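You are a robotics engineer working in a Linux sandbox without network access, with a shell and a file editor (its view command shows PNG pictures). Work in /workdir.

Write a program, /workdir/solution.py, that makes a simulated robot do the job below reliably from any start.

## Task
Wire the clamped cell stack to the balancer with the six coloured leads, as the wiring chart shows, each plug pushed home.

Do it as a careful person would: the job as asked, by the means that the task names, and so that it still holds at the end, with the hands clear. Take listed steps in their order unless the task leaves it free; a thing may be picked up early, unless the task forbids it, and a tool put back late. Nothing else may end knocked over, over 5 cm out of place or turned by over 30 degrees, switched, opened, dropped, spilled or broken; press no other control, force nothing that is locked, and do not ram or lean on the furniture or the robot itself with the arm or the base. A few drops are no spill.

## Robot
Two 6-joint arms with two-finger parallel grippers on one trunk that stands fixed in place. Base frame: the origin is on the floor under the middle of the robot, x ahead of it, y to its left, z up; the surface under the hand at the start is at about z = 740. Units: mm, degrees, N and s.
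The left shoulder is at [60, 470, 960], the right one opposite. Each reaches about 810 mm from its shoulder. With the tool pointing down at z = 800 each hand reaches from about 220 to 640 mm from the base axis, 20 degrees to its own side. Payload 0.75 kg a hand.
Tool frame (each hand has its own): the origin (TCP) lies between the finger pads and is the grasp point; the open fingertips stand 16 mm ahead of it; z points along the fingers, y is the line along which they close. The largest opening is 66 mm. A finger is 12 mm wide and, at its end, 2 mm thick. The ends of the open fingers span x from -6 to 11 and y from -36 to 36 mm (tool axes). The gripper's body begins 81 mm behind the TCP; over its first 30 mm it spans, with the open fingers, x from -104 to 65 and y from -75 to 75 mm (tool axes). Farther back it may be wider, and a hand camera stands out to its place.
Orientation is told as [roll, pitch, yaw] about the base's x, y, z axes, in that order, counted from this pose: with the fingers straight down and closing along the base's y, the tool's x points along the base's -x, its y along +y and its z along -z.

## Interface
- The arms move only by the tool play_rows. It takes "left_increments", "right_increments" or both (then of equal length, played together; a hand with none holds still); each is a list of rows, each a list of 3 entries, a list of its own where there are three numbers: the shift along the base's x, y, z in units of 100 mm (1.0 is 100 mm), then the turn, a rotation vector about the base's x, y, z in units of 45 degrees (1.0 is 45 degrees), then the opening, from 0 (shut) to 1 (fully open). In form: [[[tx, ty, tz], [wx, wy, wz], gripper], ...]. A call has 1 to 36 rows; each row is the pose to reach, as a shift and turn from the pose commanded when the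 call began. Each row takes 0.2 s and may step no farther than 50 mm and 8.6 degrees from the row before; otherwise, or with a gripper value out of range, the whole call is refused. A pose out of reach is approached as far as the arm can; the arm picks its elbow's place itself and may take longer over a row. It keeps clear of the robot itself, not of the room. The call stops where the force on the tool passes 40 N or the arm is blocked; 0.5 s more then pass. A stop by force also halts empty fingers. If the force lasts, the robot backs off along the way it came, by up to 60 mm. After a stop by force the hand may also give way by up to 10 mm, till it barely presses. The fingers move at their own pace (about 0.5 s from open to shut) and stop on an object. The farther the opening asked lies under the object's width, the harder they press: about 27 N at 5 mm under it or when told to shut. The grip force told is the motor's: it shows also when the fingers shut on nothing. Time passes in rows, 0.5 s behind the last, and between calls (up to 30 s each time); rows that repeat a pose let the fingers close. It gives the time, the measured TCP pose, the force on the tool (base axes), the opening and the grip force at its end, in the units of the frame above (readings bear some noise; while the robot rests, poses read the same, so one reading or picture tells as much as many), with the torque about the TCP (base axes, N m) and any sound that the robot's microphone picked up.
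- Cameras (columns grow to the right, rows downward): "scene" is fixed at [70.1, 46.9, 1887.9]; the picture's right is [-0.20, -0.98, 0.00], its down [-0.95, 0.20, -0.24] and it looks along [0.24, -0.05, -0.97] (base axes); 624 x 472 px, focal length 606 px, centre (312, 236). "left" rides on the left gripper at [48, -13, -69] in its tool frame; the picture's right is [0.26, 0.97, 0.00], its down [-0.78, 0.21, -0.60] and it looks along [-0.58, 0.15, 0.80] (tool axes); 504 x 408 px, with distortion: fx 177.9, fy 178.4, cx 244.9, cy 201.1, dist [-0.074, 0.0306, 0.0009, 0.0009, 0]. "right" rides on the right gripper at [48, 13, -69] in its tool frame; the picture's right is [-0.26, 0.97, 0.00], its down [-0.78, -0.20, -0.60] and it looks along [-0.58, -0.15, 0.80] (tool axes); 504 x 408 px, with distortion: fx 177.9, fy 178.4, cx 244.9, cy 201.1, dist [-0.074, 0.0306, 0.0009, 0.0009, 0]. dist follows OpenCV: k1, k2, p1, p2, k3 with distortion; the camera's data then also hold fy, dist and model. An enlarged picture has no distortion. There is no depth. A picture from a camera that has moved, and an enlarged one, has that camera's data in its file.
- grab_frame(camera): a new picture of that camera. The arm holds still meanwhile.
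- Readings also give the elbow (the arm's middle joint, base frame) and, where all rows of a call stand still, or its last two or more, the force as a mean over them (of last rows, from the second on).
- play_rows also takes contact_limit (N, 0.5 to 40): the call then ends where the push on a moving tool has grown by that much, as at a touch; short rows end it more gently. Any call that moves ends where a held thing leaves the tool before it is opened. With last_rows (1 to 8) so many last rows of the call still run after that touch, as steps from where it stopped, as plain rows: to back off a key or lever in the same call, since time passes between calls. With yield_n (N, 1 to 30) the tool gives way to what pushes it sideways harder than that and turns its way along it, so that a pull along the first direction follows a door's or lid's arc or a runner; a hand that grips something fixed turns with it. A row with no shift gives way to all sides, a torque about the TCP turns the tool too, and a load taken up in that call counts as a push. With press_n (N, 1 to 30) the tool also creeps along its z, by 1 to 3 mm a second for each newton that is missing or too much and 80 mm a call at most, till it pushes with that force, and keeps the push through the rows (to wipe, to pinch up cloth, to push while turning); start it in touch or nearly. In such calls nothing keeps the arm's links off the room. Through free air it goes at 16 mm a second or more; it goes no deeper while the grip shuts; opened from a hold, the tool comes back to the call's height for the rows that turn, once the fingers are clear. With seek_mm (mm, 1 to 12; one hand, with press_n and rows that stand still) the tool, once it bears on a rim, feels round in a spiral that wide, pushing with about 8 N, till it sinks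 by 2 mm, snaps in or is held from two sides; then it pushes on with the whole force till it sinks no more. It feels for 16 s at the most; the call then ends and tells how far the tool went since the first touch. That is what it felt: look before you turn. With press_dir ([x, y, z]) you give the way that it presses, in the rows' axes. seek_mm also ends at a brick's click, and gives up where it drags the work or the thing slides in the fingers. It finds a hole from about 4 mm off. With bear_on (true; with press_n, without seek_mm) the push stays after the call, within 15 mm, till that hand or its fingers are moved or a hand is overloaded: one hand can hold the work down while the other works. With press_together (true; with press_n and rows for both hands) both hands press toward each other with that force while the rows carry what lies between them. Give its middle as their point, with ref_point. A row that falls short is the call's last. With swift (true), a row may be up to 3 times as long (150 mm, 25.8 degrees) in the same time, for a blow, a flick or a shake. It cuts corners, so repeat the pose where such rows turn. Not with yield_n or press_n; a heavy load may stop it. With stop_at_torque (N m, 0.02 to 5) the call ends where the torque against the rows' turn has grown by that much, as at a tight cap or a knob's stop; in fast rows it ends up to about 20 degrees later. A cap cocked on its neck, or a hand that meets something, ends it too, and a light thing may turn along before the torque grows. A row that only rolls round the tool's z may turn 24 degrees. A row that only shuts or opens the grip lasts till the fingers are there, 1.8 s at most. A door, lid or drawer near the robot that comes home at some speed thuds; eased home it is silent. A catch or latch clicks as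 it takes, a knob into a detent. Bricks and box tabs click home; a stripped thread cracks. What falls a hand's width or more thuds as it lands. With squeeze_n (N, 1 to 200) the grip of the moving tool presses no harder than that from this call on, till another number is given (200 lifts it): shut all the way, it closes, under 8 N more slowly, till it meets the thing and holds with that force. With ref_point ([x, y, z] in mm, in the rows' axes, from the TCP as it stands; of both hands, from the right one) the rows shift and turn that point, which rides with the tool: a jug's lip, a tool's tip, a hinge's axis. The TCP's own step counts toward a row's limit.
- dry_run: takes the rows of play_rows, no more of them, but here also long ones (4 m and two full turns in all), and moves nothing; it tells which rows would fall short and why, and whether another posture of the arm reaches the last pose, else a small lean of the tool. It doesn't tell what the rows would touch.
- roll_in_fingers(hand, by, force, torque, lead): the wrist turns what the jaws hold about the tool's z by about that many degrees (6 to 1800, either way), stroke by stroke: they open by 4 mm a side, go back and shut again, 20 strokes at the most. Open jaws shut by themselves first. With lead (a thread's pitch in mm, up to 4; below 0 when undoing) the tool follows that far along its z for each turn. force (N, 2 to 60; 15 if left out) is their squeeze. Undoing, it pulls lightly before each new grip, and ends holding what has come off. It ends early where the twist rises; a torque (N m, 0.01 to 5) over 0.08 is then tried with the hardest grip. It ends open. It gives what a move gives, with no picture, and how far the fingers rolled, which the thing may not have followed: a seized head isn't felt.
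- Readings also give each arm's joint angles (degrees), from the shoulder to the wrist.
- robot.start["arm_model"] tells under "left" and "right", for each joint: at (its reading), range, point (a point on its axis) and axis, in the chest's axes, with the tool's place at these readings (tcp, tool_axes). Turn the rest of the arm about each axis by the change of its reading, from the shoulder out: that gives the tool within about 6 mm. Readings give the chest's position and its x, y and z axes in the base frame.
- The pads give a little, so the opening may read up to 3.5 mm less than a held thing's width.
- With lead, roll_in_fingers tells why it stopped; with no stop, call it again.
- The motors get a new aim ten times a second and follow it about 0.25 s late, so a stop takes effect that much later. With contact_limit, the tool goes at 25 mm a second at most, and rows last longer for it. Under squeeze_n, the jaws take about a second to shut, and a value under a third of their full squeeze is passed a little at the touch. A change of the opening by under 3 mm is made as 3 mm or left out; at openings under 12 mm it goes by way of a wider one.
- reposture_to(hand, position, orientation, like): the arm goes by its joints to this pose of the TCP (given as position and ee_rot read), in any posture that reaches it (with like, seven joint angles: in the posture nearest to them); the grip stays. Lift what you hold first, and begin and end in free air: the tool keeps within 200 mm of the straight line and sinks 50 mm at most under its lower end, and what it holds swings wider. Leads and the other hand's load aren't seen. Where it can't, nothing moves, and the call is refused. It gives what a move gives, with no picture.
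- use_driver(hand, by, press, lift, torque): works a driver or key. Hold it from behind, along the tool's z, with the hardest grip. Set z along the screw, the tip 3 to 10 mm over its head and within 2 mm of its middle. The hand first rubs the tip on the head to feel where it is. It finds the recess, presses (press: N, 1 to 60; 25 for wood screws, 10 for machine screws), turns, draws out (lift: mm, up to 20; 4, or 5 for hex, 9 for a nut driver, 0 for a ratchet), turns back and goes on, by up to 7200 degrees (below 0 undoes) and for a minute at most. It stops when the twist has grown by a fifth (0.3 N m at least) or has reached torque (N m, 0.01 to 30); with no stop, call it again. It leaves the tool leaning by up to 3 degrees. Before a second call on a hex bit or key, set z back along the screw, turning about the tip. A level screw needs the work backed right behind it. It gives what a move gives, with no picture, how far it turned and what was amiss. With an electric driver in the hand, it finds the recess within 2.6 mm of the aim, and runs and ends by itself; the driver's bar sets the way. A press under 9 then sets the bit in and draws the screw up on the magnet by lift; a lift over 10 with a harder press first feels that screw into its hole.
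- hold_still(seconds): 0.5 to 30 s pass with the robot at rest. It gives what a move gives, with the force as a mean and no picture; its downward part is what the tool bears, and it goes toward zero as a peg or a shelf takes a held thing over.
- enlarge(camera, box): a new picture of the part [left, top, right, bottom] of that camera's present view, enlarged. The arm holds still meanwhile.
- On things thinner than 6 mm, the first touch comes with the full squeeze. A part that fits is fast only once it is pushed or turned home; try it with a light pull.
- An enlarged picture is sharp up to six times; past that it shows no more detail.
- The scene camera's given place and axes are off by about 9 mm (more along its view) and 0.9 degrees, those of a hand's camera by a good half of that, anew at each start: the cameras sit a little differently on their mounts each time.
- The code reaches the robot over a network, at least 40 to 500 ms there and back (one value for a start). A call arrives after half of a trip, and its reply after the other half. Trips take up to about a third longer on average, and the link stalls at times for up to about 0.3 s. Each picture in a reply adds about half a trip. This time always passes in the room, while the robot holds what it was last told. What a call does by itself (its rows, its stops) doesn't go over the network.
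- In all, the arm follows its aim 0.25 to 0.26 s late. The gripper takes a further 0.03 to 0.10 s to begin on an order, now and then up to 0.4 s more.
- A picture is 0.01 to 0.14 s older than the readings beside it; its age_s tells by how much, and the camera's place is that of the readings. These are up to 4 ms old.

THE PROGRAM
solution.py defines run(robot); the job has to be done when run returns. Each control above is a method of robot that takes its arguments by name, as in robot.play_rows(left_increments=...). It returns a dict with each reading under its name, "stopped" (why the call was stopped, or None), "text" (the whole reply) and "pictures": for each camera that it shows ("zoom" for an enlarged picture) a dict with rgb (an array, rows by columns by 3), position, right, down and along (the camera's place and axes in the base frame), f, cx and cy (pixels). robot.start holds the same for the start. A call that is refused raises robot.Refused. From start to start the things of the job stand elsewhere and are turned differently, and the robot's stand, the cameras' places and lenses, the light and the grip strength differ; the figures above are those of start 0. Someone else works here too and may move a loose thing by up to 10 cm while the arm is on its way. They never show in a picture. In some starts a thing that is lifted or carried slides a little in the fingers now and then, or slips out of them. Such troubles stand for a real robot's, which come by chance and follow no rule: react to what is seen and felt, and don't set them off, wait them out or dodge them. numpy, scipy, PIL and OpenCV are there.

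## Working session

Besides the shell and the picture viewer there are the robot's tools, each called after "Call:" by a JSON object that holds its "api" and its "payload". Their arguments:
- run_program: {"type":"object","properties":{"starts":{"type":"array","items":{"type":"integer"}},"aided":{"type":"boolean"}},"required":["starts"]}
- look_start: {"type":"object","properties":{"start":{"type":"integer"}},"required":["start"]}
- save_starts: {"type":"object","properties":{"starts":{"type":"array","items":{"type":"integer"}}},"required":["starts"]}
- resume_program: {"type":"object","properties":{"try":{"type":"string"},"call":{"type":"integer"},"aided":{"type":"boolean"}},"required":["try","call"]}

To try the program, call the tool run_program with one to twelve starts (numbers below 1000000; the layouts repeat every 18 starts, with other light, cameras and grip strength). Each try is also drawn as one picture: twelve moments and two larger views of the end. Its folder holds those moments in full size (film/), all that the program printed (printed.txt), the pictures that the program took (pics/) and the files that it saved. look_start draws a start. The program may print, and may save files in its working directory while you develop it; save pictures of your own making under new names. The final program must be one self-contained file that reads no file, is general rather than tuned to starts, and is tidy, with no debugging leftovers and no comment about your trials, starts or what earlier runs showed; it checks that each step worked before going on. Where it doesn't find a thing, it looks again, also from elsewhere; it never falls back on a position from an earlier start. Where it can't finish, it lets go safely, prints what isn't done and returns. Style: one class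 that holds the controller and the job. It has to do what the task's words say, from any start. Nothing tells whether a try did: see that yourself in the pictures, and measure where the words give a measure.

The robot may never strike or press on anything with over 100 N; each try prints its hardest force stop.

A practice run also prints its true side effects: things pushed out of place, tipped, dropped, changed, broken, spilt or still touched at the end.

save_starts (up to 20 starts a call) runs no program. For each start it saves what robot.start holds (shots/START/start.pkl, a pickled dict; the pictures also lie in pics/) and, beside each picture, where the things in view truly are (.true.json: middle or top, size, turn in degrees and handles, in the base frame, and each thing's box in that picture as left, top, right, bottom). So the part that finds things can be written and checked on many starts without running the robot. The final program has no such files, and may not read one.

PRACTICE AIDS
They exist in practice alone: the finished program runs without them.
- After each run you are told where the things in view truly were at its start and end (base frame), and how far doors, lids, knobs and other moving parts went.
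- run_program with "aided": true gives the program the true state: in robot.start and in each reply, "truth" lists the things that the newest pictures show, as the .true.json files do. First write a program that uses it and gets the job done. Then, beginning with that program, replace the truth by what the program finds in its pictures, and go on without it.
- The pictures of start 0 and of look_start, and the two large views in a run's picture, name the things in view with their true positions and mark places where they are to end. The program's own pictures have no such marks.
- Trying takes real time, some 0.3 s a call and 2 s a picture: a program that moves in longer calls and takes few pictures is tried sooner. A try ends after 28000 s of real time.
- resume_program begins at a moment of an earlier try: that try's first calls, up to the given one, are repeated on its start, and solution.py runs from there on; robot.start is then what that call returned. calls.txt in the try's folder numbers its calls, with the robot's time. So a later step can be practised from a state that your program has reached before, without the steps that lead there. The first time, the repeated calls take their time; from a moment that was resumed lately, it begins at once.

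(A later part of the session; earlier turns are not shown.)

View /workdir/tmp/a.png

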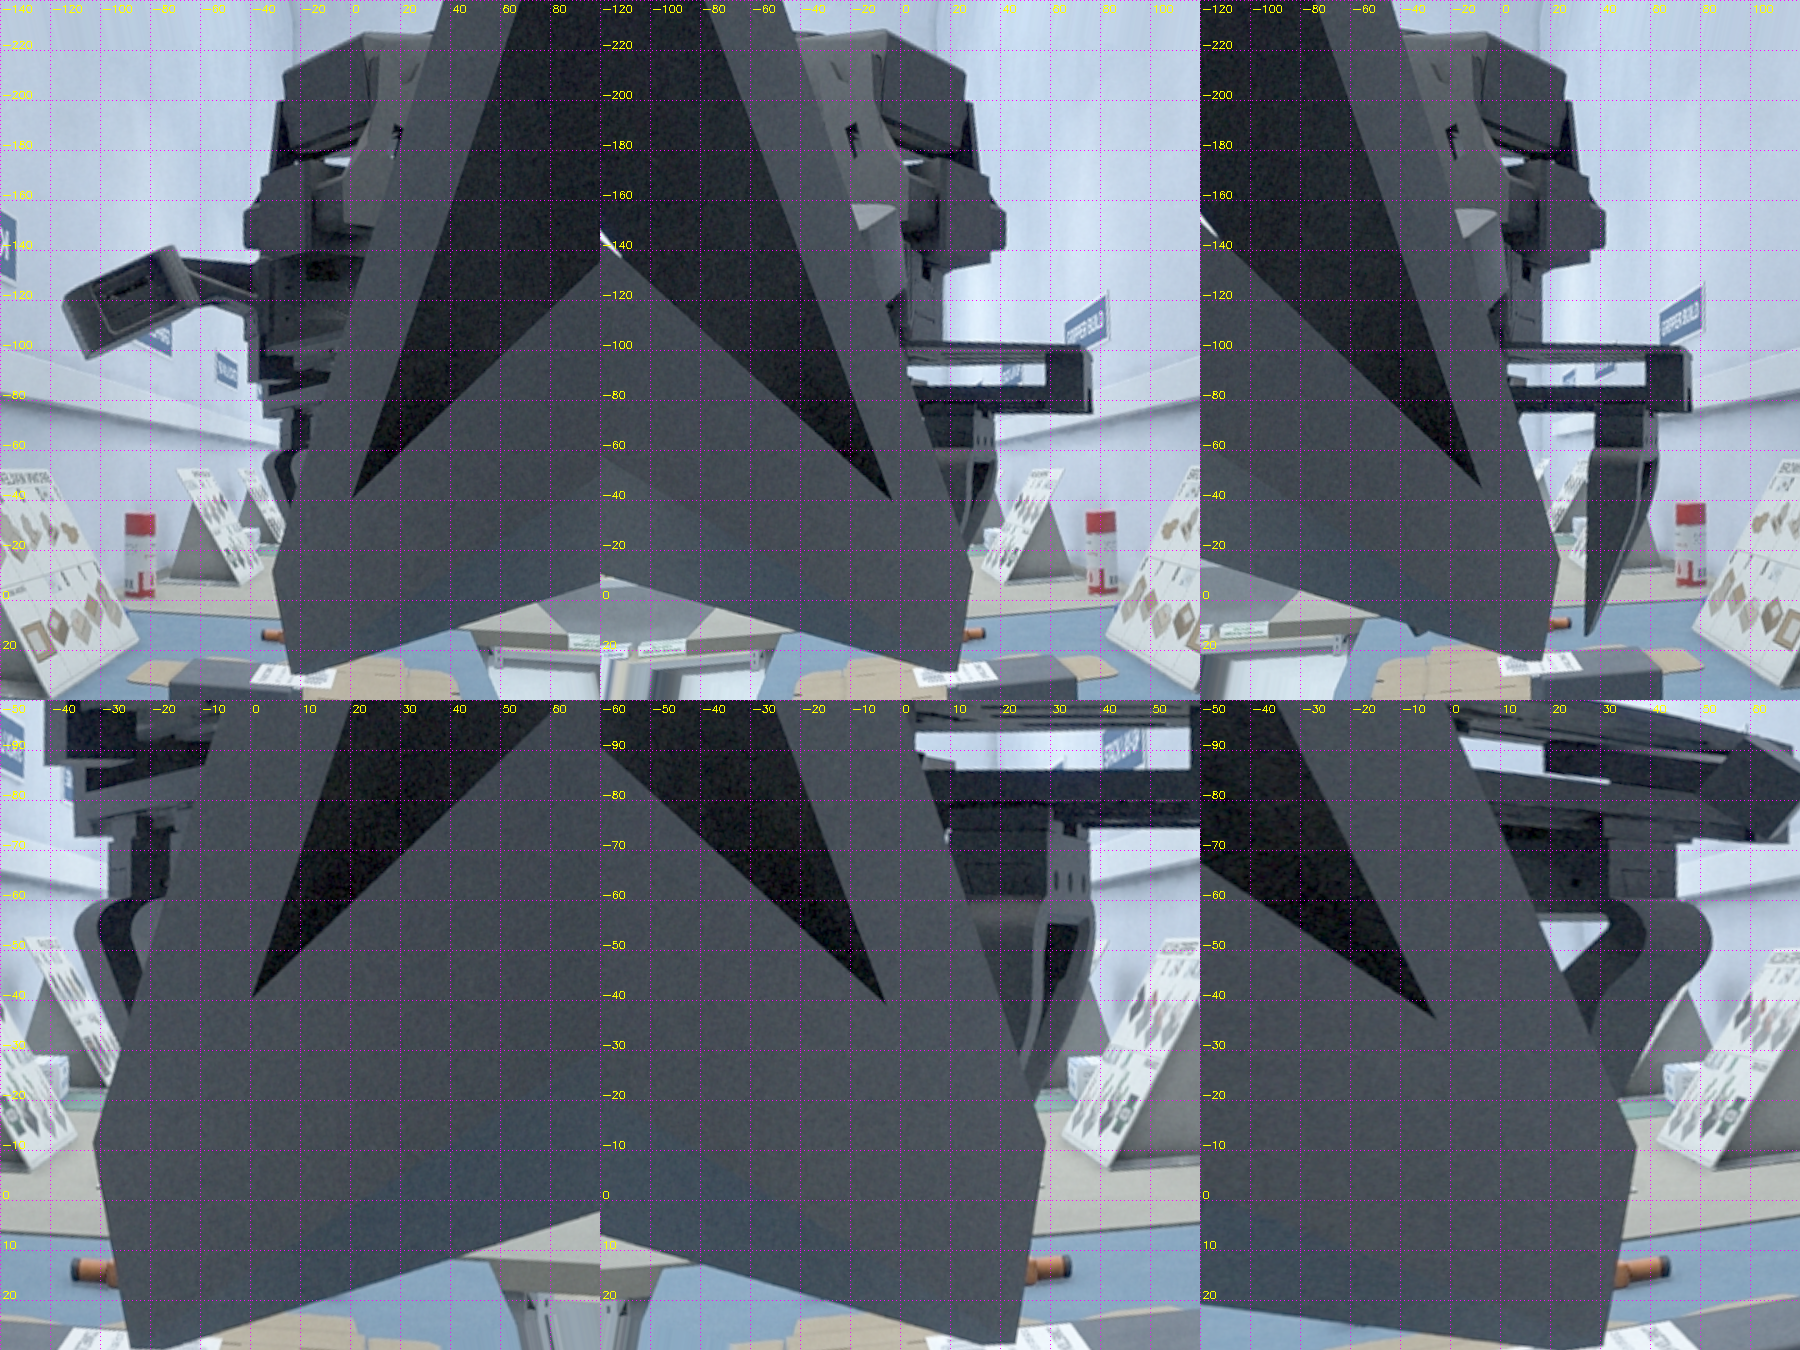

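```bash
cd /workdir && ls && cat devlib.py && cat vis0.py && cat cal0.py
```

```text
cal0.py
devlib.py
e1.py
e2.py
e3.py
e4.py
e5.py
e6.py
e7.py
e8.py
e9.py
m1.py
m2.py
m3.py
m4.py
m5.py
m6.py
m7.py
mk.sh
mode.py
pics
runs
sheet.py
shots
solution.py
start0
tmp
vis0.py
import numpy as np, pickle, time, cv2
from scipy.spatial.transform import Rotation as Rot
np.set_printoptions(precision=2, suppress=True, linewidth=200)
R0 = np.diag([-1., 1, -1])
def rpy(r, p, y): return Rot.from_euler('xyz', [r, p, y], degrees=True).as_matrix() @ R0
def proj(p, X):
    d = np.asarray(X, float) - p['position']
    z = d @ p['along']
    return np.stack([p['cx'] + p['f'] * (d @ p['right']) / z, p['cy'] + p['f'] * (d @ p['down']) / z], -1)
class Dev:
    def __init__(s, robot):
        s.robot = robot; s.r = robot.start; s.log = []
        s.g = {h: s.r[h + '_opening'] / 66 for h in ('left', 'right')}
        s.g = {h: (0.0 if s.r[h + '_gripper_force'] > 3 else min(1, v)) for h, v in s.g.items()}
        s.truth = robot.start.get('truth')
        s.cam = dict(robot.start['pictures'])
    def pose(s, h):
        return np.array(s.r[h + '_position']), rpy(*s.r[h + '_ee_rot'])
    def rows(s, h, rows, **k):
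        s.r = s.robot.play_rows(**{h + '_increments': rows}, **k)
        if s.r['stopped']: print('STOPPED', s.r['stopped'])
        return s.r
    def shift(s, h, d, w=(0, 0, 0), g=None, step=30, astep=7, n=1, **k):
        if g is not None: s.g[h] = g
        d = np.array(d, float); w = np.array(w, float)
        n = int(max(n, np.ceil(np.linalg.norm(d) / step), np.ceil(np.linalg.norm(w) / astep)))
        m = int(np.ceil(n / 36)); n = int(np.ceil(n / m))
        for _ in range(m):
            s.rows(h, [[list(d / m * i / n / 100), list(w / m * i / n / 45), s.g[h]] for i in range(1, n + 1)], **k)
            if s.r['stopped']: break
        return s.r
    def move(s, h, p, R=None, g=None, **k):
        p0, Ra = s.pose(h)
        w = np.zeros(3) if R is None else Rot.from_matrix(R @ Ra.T).as_rotvec(degrees=True)
        return s.shift(h, np.array(p) - p0, w, g, **k)
    def keep(s, tag, cam, r):
        p = dict(list(r['pictures'].values())[0]); p['tag'] = tag; p['cam'] = cam
        p['read'] = {k: v for k, v in s.r.items() if k not in ('pictures', 'text', 'truth')}
        p['truth'] = r.get('truth'); s.truth = r.get('truth') or s.truth
        s.log.append(p); return p
    def grab(s, cam, tag=''):
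        p = s.keep(tag, cam, s.robot.grab_frame(camera=cam)); s.cam[cam] = p; return p
    def box(s, cam, box, tag=''):
        return s.keep(tag, cam, s.robot.enlarge(camera=cam, box=[float(b) for b in box]))
    def zoom(s, cam, X, k=6, tag=''):
        c = s.cam[cam]; H, W = c['rgb'].shape[:2]
        u, v = proj(c, X); w, h = W / 2 / k, H / 2 / k
        u = np.clip(u, w, W - w); v = np.clip(v, h, H - h)
        return s.box(cam, [u - w, v - h, u + w, v + h], tag)
    def say(s, h, tag=''):
        r = s.r
        print(tag, 't', r['time_s'], r[h + '_position'], r[h + '_ee_rot'], 'F', r[h + '_force'], 'op', r[h + '_opening'], r[h + '_gripper_force'], 'q', r[h + '_joint angles'])
    def save(s):
        pickle.dump(s.log, open('log.pkl', 'wb'))

SIDE = {'left': 1.0, 'right': -1.0}
def rz(a): c, s = np.cos(a), np.sin(a); return np.array([[c, -s, 0], [s, c, 0], [0, 0, 1]])
def ry(a): c, s = np.cos(a), np.sin(a); return np.array([[c, 0, s], [0, 1, 0], [-s, 0, c]])
LIM = np.array([[-175, 175], [-104, 70], [2, 178], [-175, 175], [-105, 126], [-175, 175]], float)
def fk(h, q, frames=False):
    s = SIDE[h]; q = np.radians(q)
    sh = np.array([60, 470 * s, 960.]); A = rz(-s * q[0]); B = A @ ry(q[1])
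    el = sh + B @ [60, 0, 300]; C = B @ ry(q[2]); wr = el + C @ [0, 0, 300]
    D = C @ rz(-s * q[3]); E = D @ ry(q[4]); F = E @ rz(-s * q[5])
    p = wr + F @ [0, 0, 199.7]
    if frames: return p, F, [(sh, -s * A[:, 2]), (sh, B[:, 1]), (el, C[:, 1]), (wr, -s * D[:, 2]), (wr, E[:, 1]), (wr, -s * F[:, 2])]
    return p, F
def ik(h, p, R, near=None):
    s = SIDE[h]; w = np.asarray(p) - R[:, 2] * 199.7 - [60, 470 * s, 960]
    az = np.arctan2(w[1], w[0]); r = np.hypot(w[0], w[1]); D = np.hypot(r, w[2]); L1 = np.hypot(60, 300); o = np.arctan2(60, 300)
    c = (D * D - L1 * L1 - 300 ** 2) / (2 * L1 * 300)
    if abs(c) > 1: return None
    e = np.arccos(c); q2 = np.arctan2(r, w[2]) - np.arctan2(300 * np.sin(e), L1 + 300 * np.cos(e)) - o; q3 = e + o
    M = (rz(az) @ ry(q2 + q3)).T @ R
    out = []
    for sg in (1, -1):
        b = sg * np.arccos(np.clip(M[2, 2], -1, 1)); a = np.arctan2(sg * M[1, 2], sg * M[0, 2]); g = np.arctan2(sg * M[2, 1], -sg * M[2, 0])
        out.append(np.degrees([-s * az, q2, q3, -s * a, b, -s * g]))
    if near is None: return out[0]
    return min(out, key=lambda q: np.abs(q - near).sum())
def q6(r, h): return np.delete(np.array(r[h + '_joint angles'], float), 2)
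def margin(q): return -99 if q is None else np.minimum(q - LIM[:, 0], LIM[:, 1] - q).min()
CAMP = {'left': np.array([48, -13, -69.]), 'right': np.array([48, 13, -69.])}
from devlib import *
from scipy import ndimage as ndi
from scipy.optimize import least_squares
def T_(R, p):
    T = np.eye(4); T[:3, :3] = R; T[:3, 3] = p; return T
def inv(T): return T_(T[:3, :3].T, -T[:3, :3].T @ T[:3, 3])
def ap(T, X): return np.asarray(X, float) @ T[:3, :3].T + T[:3, 3]
def ex(v): return T_(Rot.from_rotvec(v[:3]).as_matrix(), v[3:6])
class View:
    def __init__(s, p):
        s.rgb = p['rgb']; s.f = p['f']; s.c = np.array([p['cx'], p['cy']]) - 0.5
        s.T = T_(Rot.from_matrix(np.c_[p['right'], p['down'], p['along']]).as_matrix(), p['position'])
        s.img = s.rgb.astype(np.float32)
    def px(s, Xc): return s.c + s.f * Xc[..., :2] / np.maximum(Xc[..., 2:], 1)
    def sample(s, Xc):
        uv = s.px(Xc).astype(np.float32)
        return cv2.remap(s.img, uv[..., 0], uv[..., 1], cv2.INTER_LINEAR, borderMode=cv2.BORDER_REPLICATE)
    def ray(s, uv): return np.concatenate([(np.asarray(uv) - s.c) / s.f, np.ones(np.shape(uv)[:-1] + (1,))], -1)
PITCH = {'stack': (60., 50.), 'bal': (50., 45.)}
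def pattern(b):
    dx, dy = PITCH[b]; return np.array([[sx * dx / 2, sy * dy, 0] for sx in (1, -1) for sy in (1, 0, -1)])
RD = 10.6
def ring_map(patch, res):
    p = cv2.GaussianBlur(patch, (0, 0), 0.8)
    gx = cv2.Sobel(p, cv2.CV_32F, 1, 0) / 8; gy = cv2.Sobel(p, cv2.CV_32F, 0, 1) / 8
    a = (gx * gx - gy * gy).sum(2); b = (2 * gx * gy).sum(2); n = (gx * gx + gy * gy).sum(2) + 40
    k = int(RD / res) + 4; y, x = np.mgrid[-k:k + 1, -k:k + 1]; r = np.hypot(x, y) + 1e-6
    w = np.exp(-0.5 * ((r - RD / res) / 1.0) ** 2); w /= w.sum()
    return cv2.filter2D(a / n, -1, (w * (x * x - y * y) / r / r).astype(np.float32)) + cv2.filter2D(b / n, -1, (w * 2 * x * y / r / r).astype(np.float32))
def coarse(v, T, b, span=50):
    P = pattern(b); hx, hy = int(P[0, 0] + span + 15), int(P[0, 1] + span + 15)
    X, Y = np.mgrid[-hx:hx + 1, -hy:hy + 1]
    S = ring_map(v.sample(ap(T, np.stack([X, Y, 0 * X], -1))), 1.0)
    D = ndi.maximum_filter(S, 7); best = (-1,)
    for sc in (0.92, 0.96, 1, 1.04, 1.08):
        for a in np.radians(np.arange(-9, 10, 3)):
            Q = np.round(sc * P @ rz(a).T).astype(int)
            tot = sum(np.roll(D, (-q[0], -q[1]), (0, 1)) for q in Q)[hx - span:hx + span + 1, hy - span:hy + span + 1]
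            i, j = np.unravel_index(tot.argmax(), tot.shape)
            if tot[i, j] > best[0]: best = (tot[i, j], Q[:, :2] + [i - span + hx, j - span + hy])
    uv, ok = [], []
    for i, j in best[1]:
        i0, j0 = max(i - 5, 0), max(j - 5, 0); w = S[i0:i + 6, j0:j + 6]
        if w.size == 0: uv.append([0, 0]); ok.append(False); continue
        a, c = np.unravel_index(w.argmax(), w.shape)
        uv.append(v.px(ap(T, [i0 + a - hx, j0 + c - hy, 0]))); ok.append(w.max() > 0.3)
    return np.array(uv), np.array(ok), best[0]
ANG = np.linspace(0, 2 * np.pi, 60, endpoint=False); DIR = np.c_[np.cos(ANG), np.sin(ANG), 0 * ANG]
def disc(v, T, c, reach=2.5):
    rr = np.arange(RD - reach - 1, RD + reach + 1.01, 0.1)
    Xc = ap(T, c + DIR[:, None] * rr[None, :, None]); uv = v.px(Xc); H, W = v.rgb.shape[:2]
    inside = ((uv > 1) & (uv < [W - 2, H - 2])).all((1, 2))
    g = ndi.gaussian_filter1d(v.sample(Xc).sum(2), 2.5, axis=1, order=1)[:, 8:-8]; rr = rr[8:-8]
    k = g.argmax(1); r = rr[k]; good = inside & (g.max(1) > 4) & (k > 0) & (k < len(rr) - 1)
    if good.sum() < 20: return None
    A = np.c_[DIR[:, :2], np.ones(60)]; w = good * 1.0
    for sg in (1.5, 0.8, 0.5, 0.3, 0.25, 0.25):
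        x = np.linalg.solve((A.T * w) @ A + np.diag([1e-3, 1e-3, 1]), (A.T * w) @ (r - RD)); e = r - RD - A @ x
        w = good * np.exp(-0.5 * (e / sg) ** 2)
    if w.sum() < 24: return None
    return v.px(ap(T, c + [x[0], x[1], 0])), w.sum() / 60, RD + x[2]
def pnp(v, T, X, uv, prior=(0.1, 30), sig=0.3):
    f = lambda x: np.r_[((v.px(ap(ex(x) @ T, X)) - uv) / sig).ravel(), x[:3] / prior[0], x[3:] / prior[1]]
    r = least_squares(f, np.zeros(6), loss='soft_l1', x_scale=[.01] * 3 + [1] * 3)
    return ex(r.x) @ T, np.sqrt(np.mean((r.fun[:-6] * sig) ** 2))
def locate(v, T, b, span=50):
    P = pattern(b); uv, ok, sc = coarse(v, T, b, span)
    if ok.sum() < 4: return None
    T, e = pnp(v, T, P[ok], uv[ok], sig=1.5)
    for it in range(3):
        m = [disc(v, T, c, 2.5 if it == 0 else 1.5) for c in P]; ok = np.array([x is not None for x in m])
        if ok.sum() < 4: return None
        uv = np.array([x[0] for x in m if x is not None]); T, e = pnp(v, T, P[ok], uv)
    return T, P[ok], uv, e, np.mean([x[2] for x in m if x is not None])
from vis0 import *
MOUNT = {h: T_(Rot.from_matrix(np.array([[.2565 * s, .9665, 0], [-.7755, .2058 * s, -.5968], [-.5769, .1532 * s, .8023]]).T).as_matrix(), [47.9, -12.8 * s, -69.1]) for h, s in SIDE.items()}
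TOP = {'stack': 864., 'bal': 786.}
IDX = {'left': 0, 'right': 12, 'stack': 24, 'bal': 28, 'scene': 32}
SIG = np.r_[np.tile([1, .5, .5, 2.5, 2, 4, .35, .35, .35, 4, 4, 8], 2), np.tile([100, 100, 5, 5], 2), .6, .6, .6, 7, 7, 12]
def exd(v): return ex(np.r_[np.radians(v[:3]), v[3:6]])
class Rig(Dev):
    def __init__(s, robot):
        super().__init__(robot); s.x = np.zeros(38); s.obs = []; s.base = {}; s.out = open('out.txt', 'w')
    def p(s, *a): print(*a, file=s.out, flush=True)
    def say(s, h, tag=''):
        r = s.r; T = s.tool(h)
        s.p(tag, 't', r['time_s'], T[:3, 3], Rot.from_matrix(T[:3, :3] @ R0).as_euler('xyz', degrees=True), 'F', r[h + '_force'], 'op', r[h + '_opening'], r[h + '_gripper_force'], 'q', q6(r, h), r['stopped'] or '', r.get('sound', ''))
    def boxT(s, b, x=None):
        v = (s.x if x is None else x)[IDX[b]:IDX[b] + 4]; return T_(rz(np.radians(v[3])), s.base[b] + v[:3])
    def camT(s, cam, key, x=None):
        x = s.x if x is None else x; i = IDX[cam]
        if cam == 'scene': return key @ exd(x[i:i + 6])
        p, F = fk(cam, key + x[i:i + 6]); return T_(F, p) @ MOUNT[cam] @ exd(x[i + 6:i + 12])
    def mount(s, h): return MOUNT[h] @ exd(s.x[IDX[h] + 6:IDX[h] + 12])
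    def tool(s, h):
        p, R = s.pose(h); q = ik(h, p, R, q6(s.r, h))
        if q is None: q = q6(s.r, h)
        p, F = fk(h, q + s.x[IDX[h]:IDX[h] + 6]); return T_(F, p)
    def to_read(s, h, T):
        q = ik(h, T[:3, 3], T[:3, :3], q6(s.r, h)); return fk(h, q - s.x[IDX[h]:IDX[h] + 6])
    def goto(s, h, T, tol=None, tries=4, **k):
        p, R = s.to_read(h, T); s.move(h, p, R, **k)
        for _ in range(tries if tol else 0):
            e = np.linalg.norm(p - s.pose(h)[0]); s.p('   goto err', p - s.pose(h)[0])
            if e < tol or s.r['stopped']: break
            s.move(h, p, R)
    def look(s, cam, X, k, tag=''):
        if cam == 'scene': T = s.camT(cam, View(s.cam[cam]).T)
        else: T = s.tool(cam) @ s.mount(cam)
        c = s.cam[cam]; H, W = c['rgb'].shape[:2]; d = ap(inv(T), X); n = d[:2] / d[2]
        if 'dist' in c:
            r2 = n @ n; n = n * (1 + c['dist'][0] * r2 + c['dist'][1] * r2 * r2)
        u, v = n * c['f'] + [c['cx'], c['cy']]; w, h = W / 2 / k, H / 2 / k
        u = np.clip(u, w, W - w); v = np.clip(v, h, H - h)
        p = s.box(cam, [u - w, v - h, u + w, v + h], tag); v = View(p); v.cam = cam
        if cam == 'scene': v.key = v.T
        else:
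            Tt = v.T @ inv(MOUNT[cam]); v.key = ik(cam, Tt[:3, 3], Tt[:3, :3], q6(s.r, cam))
            if v.key is None: v.key = q6(s.r, cam)
        v.W = s.camT(cam, v.key); p['W'] = v.W; p['tool'] = {h: s.tool(h) for h in SIDE}; p['mount'] = {h: s.mount(h) for h in SIDE}
        return v
    def see_box(s, v, b, span):
        T = inv(s.camT(v.cam, v.key)) @ s.boxT(b); uv = v.px(T[:3, 3])
        if not (0 < uv[0] < v.rgb.shape[1] and 0 < uv[1] < v.rgb.shape[0]): return None
        r = locate(v, T, b, span)
        if r is None or r[3] > 0.3: return None
        T, P, uv = r[:3]
        f = lambda d: v.px(ap(exd(d) @ T, P)).ravel()
        J = np.array([(f(np.eye(6)[i] * 1e-3) - f(np.zeros(6))) / 1e-3 for i in range(6)]).T * ([.07] * 3 + [.3] * 3 if v.cam != 'scene' else 0)
        Wt = np.linalg.inv(np.linalg.cholesky(J @ J.T + np.eye(len(J)) * 0.1 ** 2))
        s.obs.append((v.cam, v.key, v.f, v.c, b, P, uv, Wt)); return T
    def solve(s):
        def res(x):
            o = [x / SIG]
            for cam, key, f, c, b, P, uv, Wt in s.obs:
                X = ap(inv(s.camT(cam, key, x)) @ s.boxT(b, x), P); o.append(Wt @ (c + f * X[:, :2] / X[:, 2:] - uv).ravel())
            return np.concatenate(o)
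        r = least_squares(res, s.x, x_scale=SIG, max_nfev=6); s.x = r.x; s.cov = np.linalg.inv(r.jac.T @ r.jac)
        return np.sqrt(np.mean(r.fun ** 2))
    def calibrate(s, n=12):
        s.move('left', [300, 430, 1050], g=0); s.move('right', [300, -430, 1050], g=0)
        for b, g in (('stack', [440, 20]), ('bal', [430, -180])):
            s.base[b] = np.r_[g, TOP[b]]; v = s.look('scene', s.base[b], 3)
            T = s.see_box(v, b, 90); s.base[b][:2] = (v.W @ T)[:2, 3]
        s.solve(); rng = np.random.default_rng(2)
        for h, b in (('right', 'bal'), ('left', 'stack')):
            k = 0
            while k < n:
                X = s.boxT(b)[:3, 3]
                R = rpy(rng.uniform(-20, 20), rng.uniform(-45, 40), rng.uniform(-70, 70) - 30 * SIDE[h])
                look = R @ np.array([-.25, rng.uniform(-.5, .5), .93]); look /= np.linalg.norm(look)
                p = X - look * rng.uniform(170, 330) - R @ CAMP[h]; q = ik(h, p, R)
                if margin(q) < 8 or q[2] < 25 or p[2] < 910 or p[0] > 480 or p[0] < 220 or q[4] < 20 or look[2] > -.6: continue
                k += 1; s.move(h, p, R); v = s.look(h, X, 2.2, 'cal')
                ok = [s.see_box(v, bb, 50 if k < 3 else 15) is not None for bb in TOP]
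                if k in (1, 2, 4, n): s.p(h, k, ok, s.solve())
            s.move(h, [300, 430 * SIDE[h], 1050], rpy(0, 0, 0))
        s.p('x', s.x, '\nsd', np.sqrt(np.diag(s.cov)), [s.boxT(b)[:3, 3] for b in TOP])
        pickle.dump((s.x, s.base, s.obs), open('cal.pkl', 'wb'))
    def load(s, path): s.x, s.base, s.obs = pickle.load(open(path, 'rb'))
def frame(z, y, p):
    z = np.array(z, float); z /= np.linalg.norm(z); y = np.array(y, float); y -= z * (y @ z); y /= np.linalg.norm(y)
    return T_(np.c_[np.cross(y, z), y, z], p)
def up(T, d): T = T.copy(); T[:3, 3] += d; return T
def plug_axis(t):
    a = np.radians(t['yaw'] - 90); return np.array([np.cos(a), np.sin(a), 0])
def grasp_pose(c, a, pitch, ahead=14.0):
    th = np.radians(pitch); z = a * np.sin(th) + np.array([0, 0, -np.cos(th)])
    return frame(z, np.cross(a, [0, 0, 1]), c - z * ahead)
def aim(h, X, frm):
    z = np.array(X, float) - frm; z /= np.linalg.norm(z); x = np.cross([0, 0, 1], z); x /= np.linalg.norm(x)
    C = T_(np.c_[x, np.cross(z, x), z], frm) @ T_(ry(0) @ Rot.from_euler('x', -22, degrees=True).as_matrix(), [0, 0, 0])
    return C @ inv(MOUNT[h])
```

```bash
cd /workdir && cat e4.py; ls runs; ls shots/0 shots/0/pics; cat mk.sh; cat sheet.py
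```

```text
def run(robot):
    d = Rig(robot); d.cam = pickle.load(open('/workdir/shots/8/start.pkl','rb'))['pictures']; d.load('/workdir/runs/006_start8/cal.pkl')
    d.r = robot.hold_still(seconds=0.5)
    h = 'left'
    a = plug_axis({'yaw': -74}); c = np.array([405, 236, 746.5]) - 2 * a
    G = grasp_pose(c, a, 45); d.p(G, ik(h, G[:3, 3], G[:3, :3]))
    d.goto('right', T_(rpy(0, -30, 70), [330, -120, 950]))
    d.goto(h, up(G, [0, 0, 80]), g=0.42); d.say(h)
    d.goto(h, up(G, [0, 0, 20]), tol=0.8); d.say(h)
    d.look(h, c, 3, 'pre')
    d.goto(h, G, tol=0.8, step=4); d.say(h)
    d.look(h, c, 3, 'at'); d.look('scene', c + [50, 0, 50], 3)
    d.shift(h, [0, 0, 0], g=0, n=4); d.say(h, 'shut')
    d.look(h, c, 3, 'shut')
    d.shift(h, [0, 0, 160], step=15); d.say(h, 'up')
    d.look(h, c + [0, 0, 160], 3, 'up')
    S = ap(d.boxT('stack'), pattern('stack')[1])
    H = inv(G) @ frame(a, G[:3, 1], c + 32 * a)
    I = frame([0, 0, -1], rz(np.radians(0)) @ [0, 1, 0], S) @ inv(H)
    d.p(I, ik(h, I[:3, 3], I[:3, :3]))
    d.goto(h, up(I, [0, 0, 60]), step=15, astep=5); d.say(h)
    d.look('scene', S, 2.5); d.look('right', S + [0, 0, 60], 1.8)
    d.goto(h, up(I, [0, 0, 5]), tol=0.6, step=10); d.say(h)
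    d.look(h, S, 1.6); d.look(h, S + [0, 0, 20], 4); d.look('right', S + [0, 0, 20], 6)
    d.save()
002_start16
003_start16
004_start3
004_start8
005_start3
005_start8
006_start8
007_start8
008_start8
009_start8
010_start8
011_start8
012_start8
013_start8
014_start8
shots/0:
pics
start.pkl

shots/0/pics:
000_left.json
000_left.png
000_left.true.json
000_right.json
000_right.png
000_right.true.json
000_scene.json
000_scene.png
000_scene.true.json
#!/bin/bash
cat devlib.py vis0.py cal0.py "$@" | grep -v "^from devlib\|^from vis0\|^from cal0" > solution.py
import sys
from PIL import Image, ImageDraw
out, cols = sys.argv[1], int(sys.argv[2])
fs = sys.argv[3:]
sc = 1.0
if fs[0].startswith('x'):
    sc = float(fs[0][1:]); fs = fs[1:]
ims = [Image.open(f).convert('RGB') for f in fs]
ims = [i.resize((int(i.width*sc), int(i.height*sc)), Image.LANCZOS) for i in ims]
w = max(i.width for i in ims); h = max(i.height for i in ims)
W = Image.new('RGB', (w*cols, h*((len(ims)+cols-1)//cols)))
for k, i in enumerate(ims):
    ImageDraw.Draw(i).text((3, 3), fs[k].split('/')[-1], fill=(255, 0, 255))
    W.paste(i, (w*(k % cols), h*(k//cols)))
W.save(out)
```

```bash
cd /workdir && python3 sheet.py tmp/a.png 3 shots/{0,1,2,3,4,5,6,7,8}/pics/000_scene.png && python3 sheet.py tmp/b.png 3 shots/{9,10,11,12,13,14,15,16,17}/pics/000_scene.png; cat shots/0/pics/000_scene.true.json | head -50; cat runs/007_start8/out.txt; ls runs/007_start8/pics
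```

```text
{"time_s": 0.0, "things": [{"name": "green lead", "centre": [522.0, 424.0, 743.0], "corners": [[405.0, 425.0, 746.0], [413.0, 381.0, 746.0], [620.0, 424.0, 742.0], [611.0, 461.0, 742.0]], "top_z": 746.0, "box": [68, 155, 113, 240]}, {"name": "green plug", "centre": [378.0, 419.0, 746.0], "size": [13.0, 13.0, 60.0], "yaw": -80.0, "tilt": 90, "foot_top_z": [740.0, 753.0]}, {"name": "green plug", "centre": [386.0, 376.0, 746.0], "size": [13.0, 13.0, 60.0], "yaw": -80.0, "tilt": 90, "foot_top_z": [740.0, 753.0]}, {"name": "white lead", "centre": [504.0, 276.0, 745.0], "corners": [[384.0, 286.0, 747.0], [397.0, 237.0, 746.0], [602.0, 278.0, 742.0], [591.0, 315.0, 742.0]], "top_z": 747.0, "box": [141, 149, 196, 240]}, {"name": "white plug", "centre": [356.0, 283.0, 747.0], "size": [13.0, 13.0, 60.0], "yaw": -84.0, "tilt": 90, "foot_top_z": [740.0, 753.0], "box": [169, 253, 180, 280]}, {"name": "white plug", "centre": [369.0, 237.0, 746.0], "size": [13.0, 13.0, 60.0], "yaw": -89.0, "tilt": 90, "foot_top_z": [740.0, 753.0], "box": [192, 240, 202, 269]}, {"name": "black lead", "centre": [418.0, 254.0, 743.0], "corners": [[304.0, 230.0, 746.0], [321.0, 188.0, 746.0], [512.0, 277.0, 742.0], [495.0, 311.0, 742.0]], "top_z": 746.0, "box": [179, 232, 227, 285]}, {"name": "black plug", "centre": [278.0, 219.0, 746.0], "size": [13.0, 13.0, 60.0], "yaw": -68.0, "tilt": 90, "foot_top_z": [740.0, 753.0], "box": [205, 285, 223, 312]}, {"name": "black plug", "centre": [294.0, 179.0, 746.0], "size": [13.0, 13.0, 60.0], "yaw": -71.0, "tilt": 90, "foot_top_z": [740.0, 753.0], "box": [225, 272, 242, 299]}, {"name": "blue lead", "centre": [388.0, -277.0, 752.0], "corners": [[319.0, -268.0, 747.0], [452.0, -339.0, 743.0], [472.0, -290.0, 742.0], [319.0, -213.0, 765.0]], "top_z": 788.0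, "box": [429, 185, 465, 233]}, {"name": "blue plug", "centre": [283.0, -229.0, 746.0], "size": [13.0, 13.0, 60.0], "yaw": -79.0, "tilt": 90, "foot_top_z": [740.0, 753.0], "box": [434, 232, 449, 261]}, {"name": "blue plug", "centre": [291.0, -273.0, 746.0], "size": [13.0, 13.0, 60.0], "yaw": -80.0, "tilt": 90, "foot_top_z": [740.0, 753.0], "box": [455, 224, 470, 252]}, {"name": "red lead", "centre": [560.0, -422.0, 743.0], "corners": [[444.0, -409.0, 746.0], [644.0, -470.0, 742.0], [661.0, -438.0, 742.0], [457.0, -367.0, 746.0]], "top_z": 746.0, "box": [482, 54, 512, 146]}, {"name": "red plug", "centre": [430.0, -359.0, 746.0], "size": [13.0, 13.0, 60.0], "yaw": -107.0, "tilt": 90, "foot_top_z": [740.0, 753.0]}, {"name": "red plug", "centre": [417.0, -401.0, 746.0], "size": [13.0, 13.0, 60.0], "yaw": -107.0, "tilt": 90, "foot_top_z": [740.0, 753.0]}, {"name": "yellow lead", "centre": [427.0, -349.0, 745.0], "corners": [[309.0, -332.0, 747.0], [317.0, -375.0, 746.0], [519.0, -375.0, 746.0], [511.0, -319.0, 743.0]], "top_z": 750.0, "box": [463, 120, 510, 223]}]}[[ -0.68  -0.28  -0.68 416.44]
 [ -0.19   0.96  -0.19 239.28]
 [  0.71  -0.    -0.71 756.4 ]
 [  0.     0.     0.     1.  ]] [21.29 57.11 68.55 25.39 92.57 29.52]
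 t 93.1 [413.04 246.84 835.81] [ 0.75 44.77 16.65] F [-9.4, 4.7, 1.5] op 28.1 0.1 q [20.2 46.5 71.9 27.7 98.  36.5]  
   goto err [0.9  0.58 0.  ]
   goto err [-0.3   2.48  1.2 ]
   goto err [-0.4   2.38  1.3 ]
   goto err [1.1  1.18 2.1 ]
 t 98.9 [415.12 240.61 774.45] [ 0.2  45.36 16.09] F [0.2, -0.1, -1.2] op 28.1 0.0 q [20.7 54.6 69.3 28.2 93.2 34.1]  
   goto err [ 0.52 -0.57 -7.28]
   goto err [ 0.72 -0.87  0.52]
   goto err [-0.88 -0.27  0.72]
   goto err [-1.08 -0.27  0.72]
 t 105.3 [417.89 239.33 755.16] [-0.29 44.76 15.82] F [2.1, -1.2, 0.7] op 28.1 0.1 q [20.6 57.  68.3 28.1 91.3 33.3]  
shut t 108.1 [417.62 240.24 755.09] [-0.09 44.77 15.82] F [-4.3, 0.3, 2.5] op 11.9 32.7 q [20.6 57.  68.4 28.  91.4 33.3]  
up t 111.7 [420.37 239.78 903.61] [ 1.65 45.6  17.53] F [-0.3, 0.3, -4.9] op 11.9 33.6 q [ 20.6  43.   65.   29.4 108.1  42.1]  
[[ -0.71  -0.     0.71 456.23]
 [ -0.     1.    -0.    37.37]
 [ -0.71   0.    -0.71 903.13]
 [  0.     0.     0.     1.  ]] [ 59.48  36.7   76.95 -50.41  52.23  86.72]
 t 116.6 [456.4   38.17 968.51] [  2.24 -45.03  -2.91] F [-5.4, 9.8, -0.2] op 11.9 33.1 q [ 58.9  31.9  71.7 -42.8  57.7  79.9]  
   goto err [-1.96  3.96 -5.92]
   goto err [ 0.24  1.76 -0.22]
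   goto err [ 0.34 -0.64  0.68]
   goto err [ 0.74 -1.24  1.28]
 t 123.8 [454.92  38.29 906.28] [  0.58 -44.87  -0.52] F [-2.8, 3.6, 0.2] op 11.9 33.2 q [ 59.   36.   77.  -47.2  51.7  89.8]  
069_scene.json
069_scene.png
080_zoom.json
080_zoom.png
087_zoom.json
087_zoom.png
088_zoom.json
088_zoom.png
090_zoom.json
090_zoom.png
093_zoom.json
093_zoom.png
095_zoom.json
095_zoom.png
096_zoom.json
096_zoom.png
103_zoom.json
103_zoom.png
104_zoom.json
104_zoom.png
105_zoom.json
105_zoom.png
```

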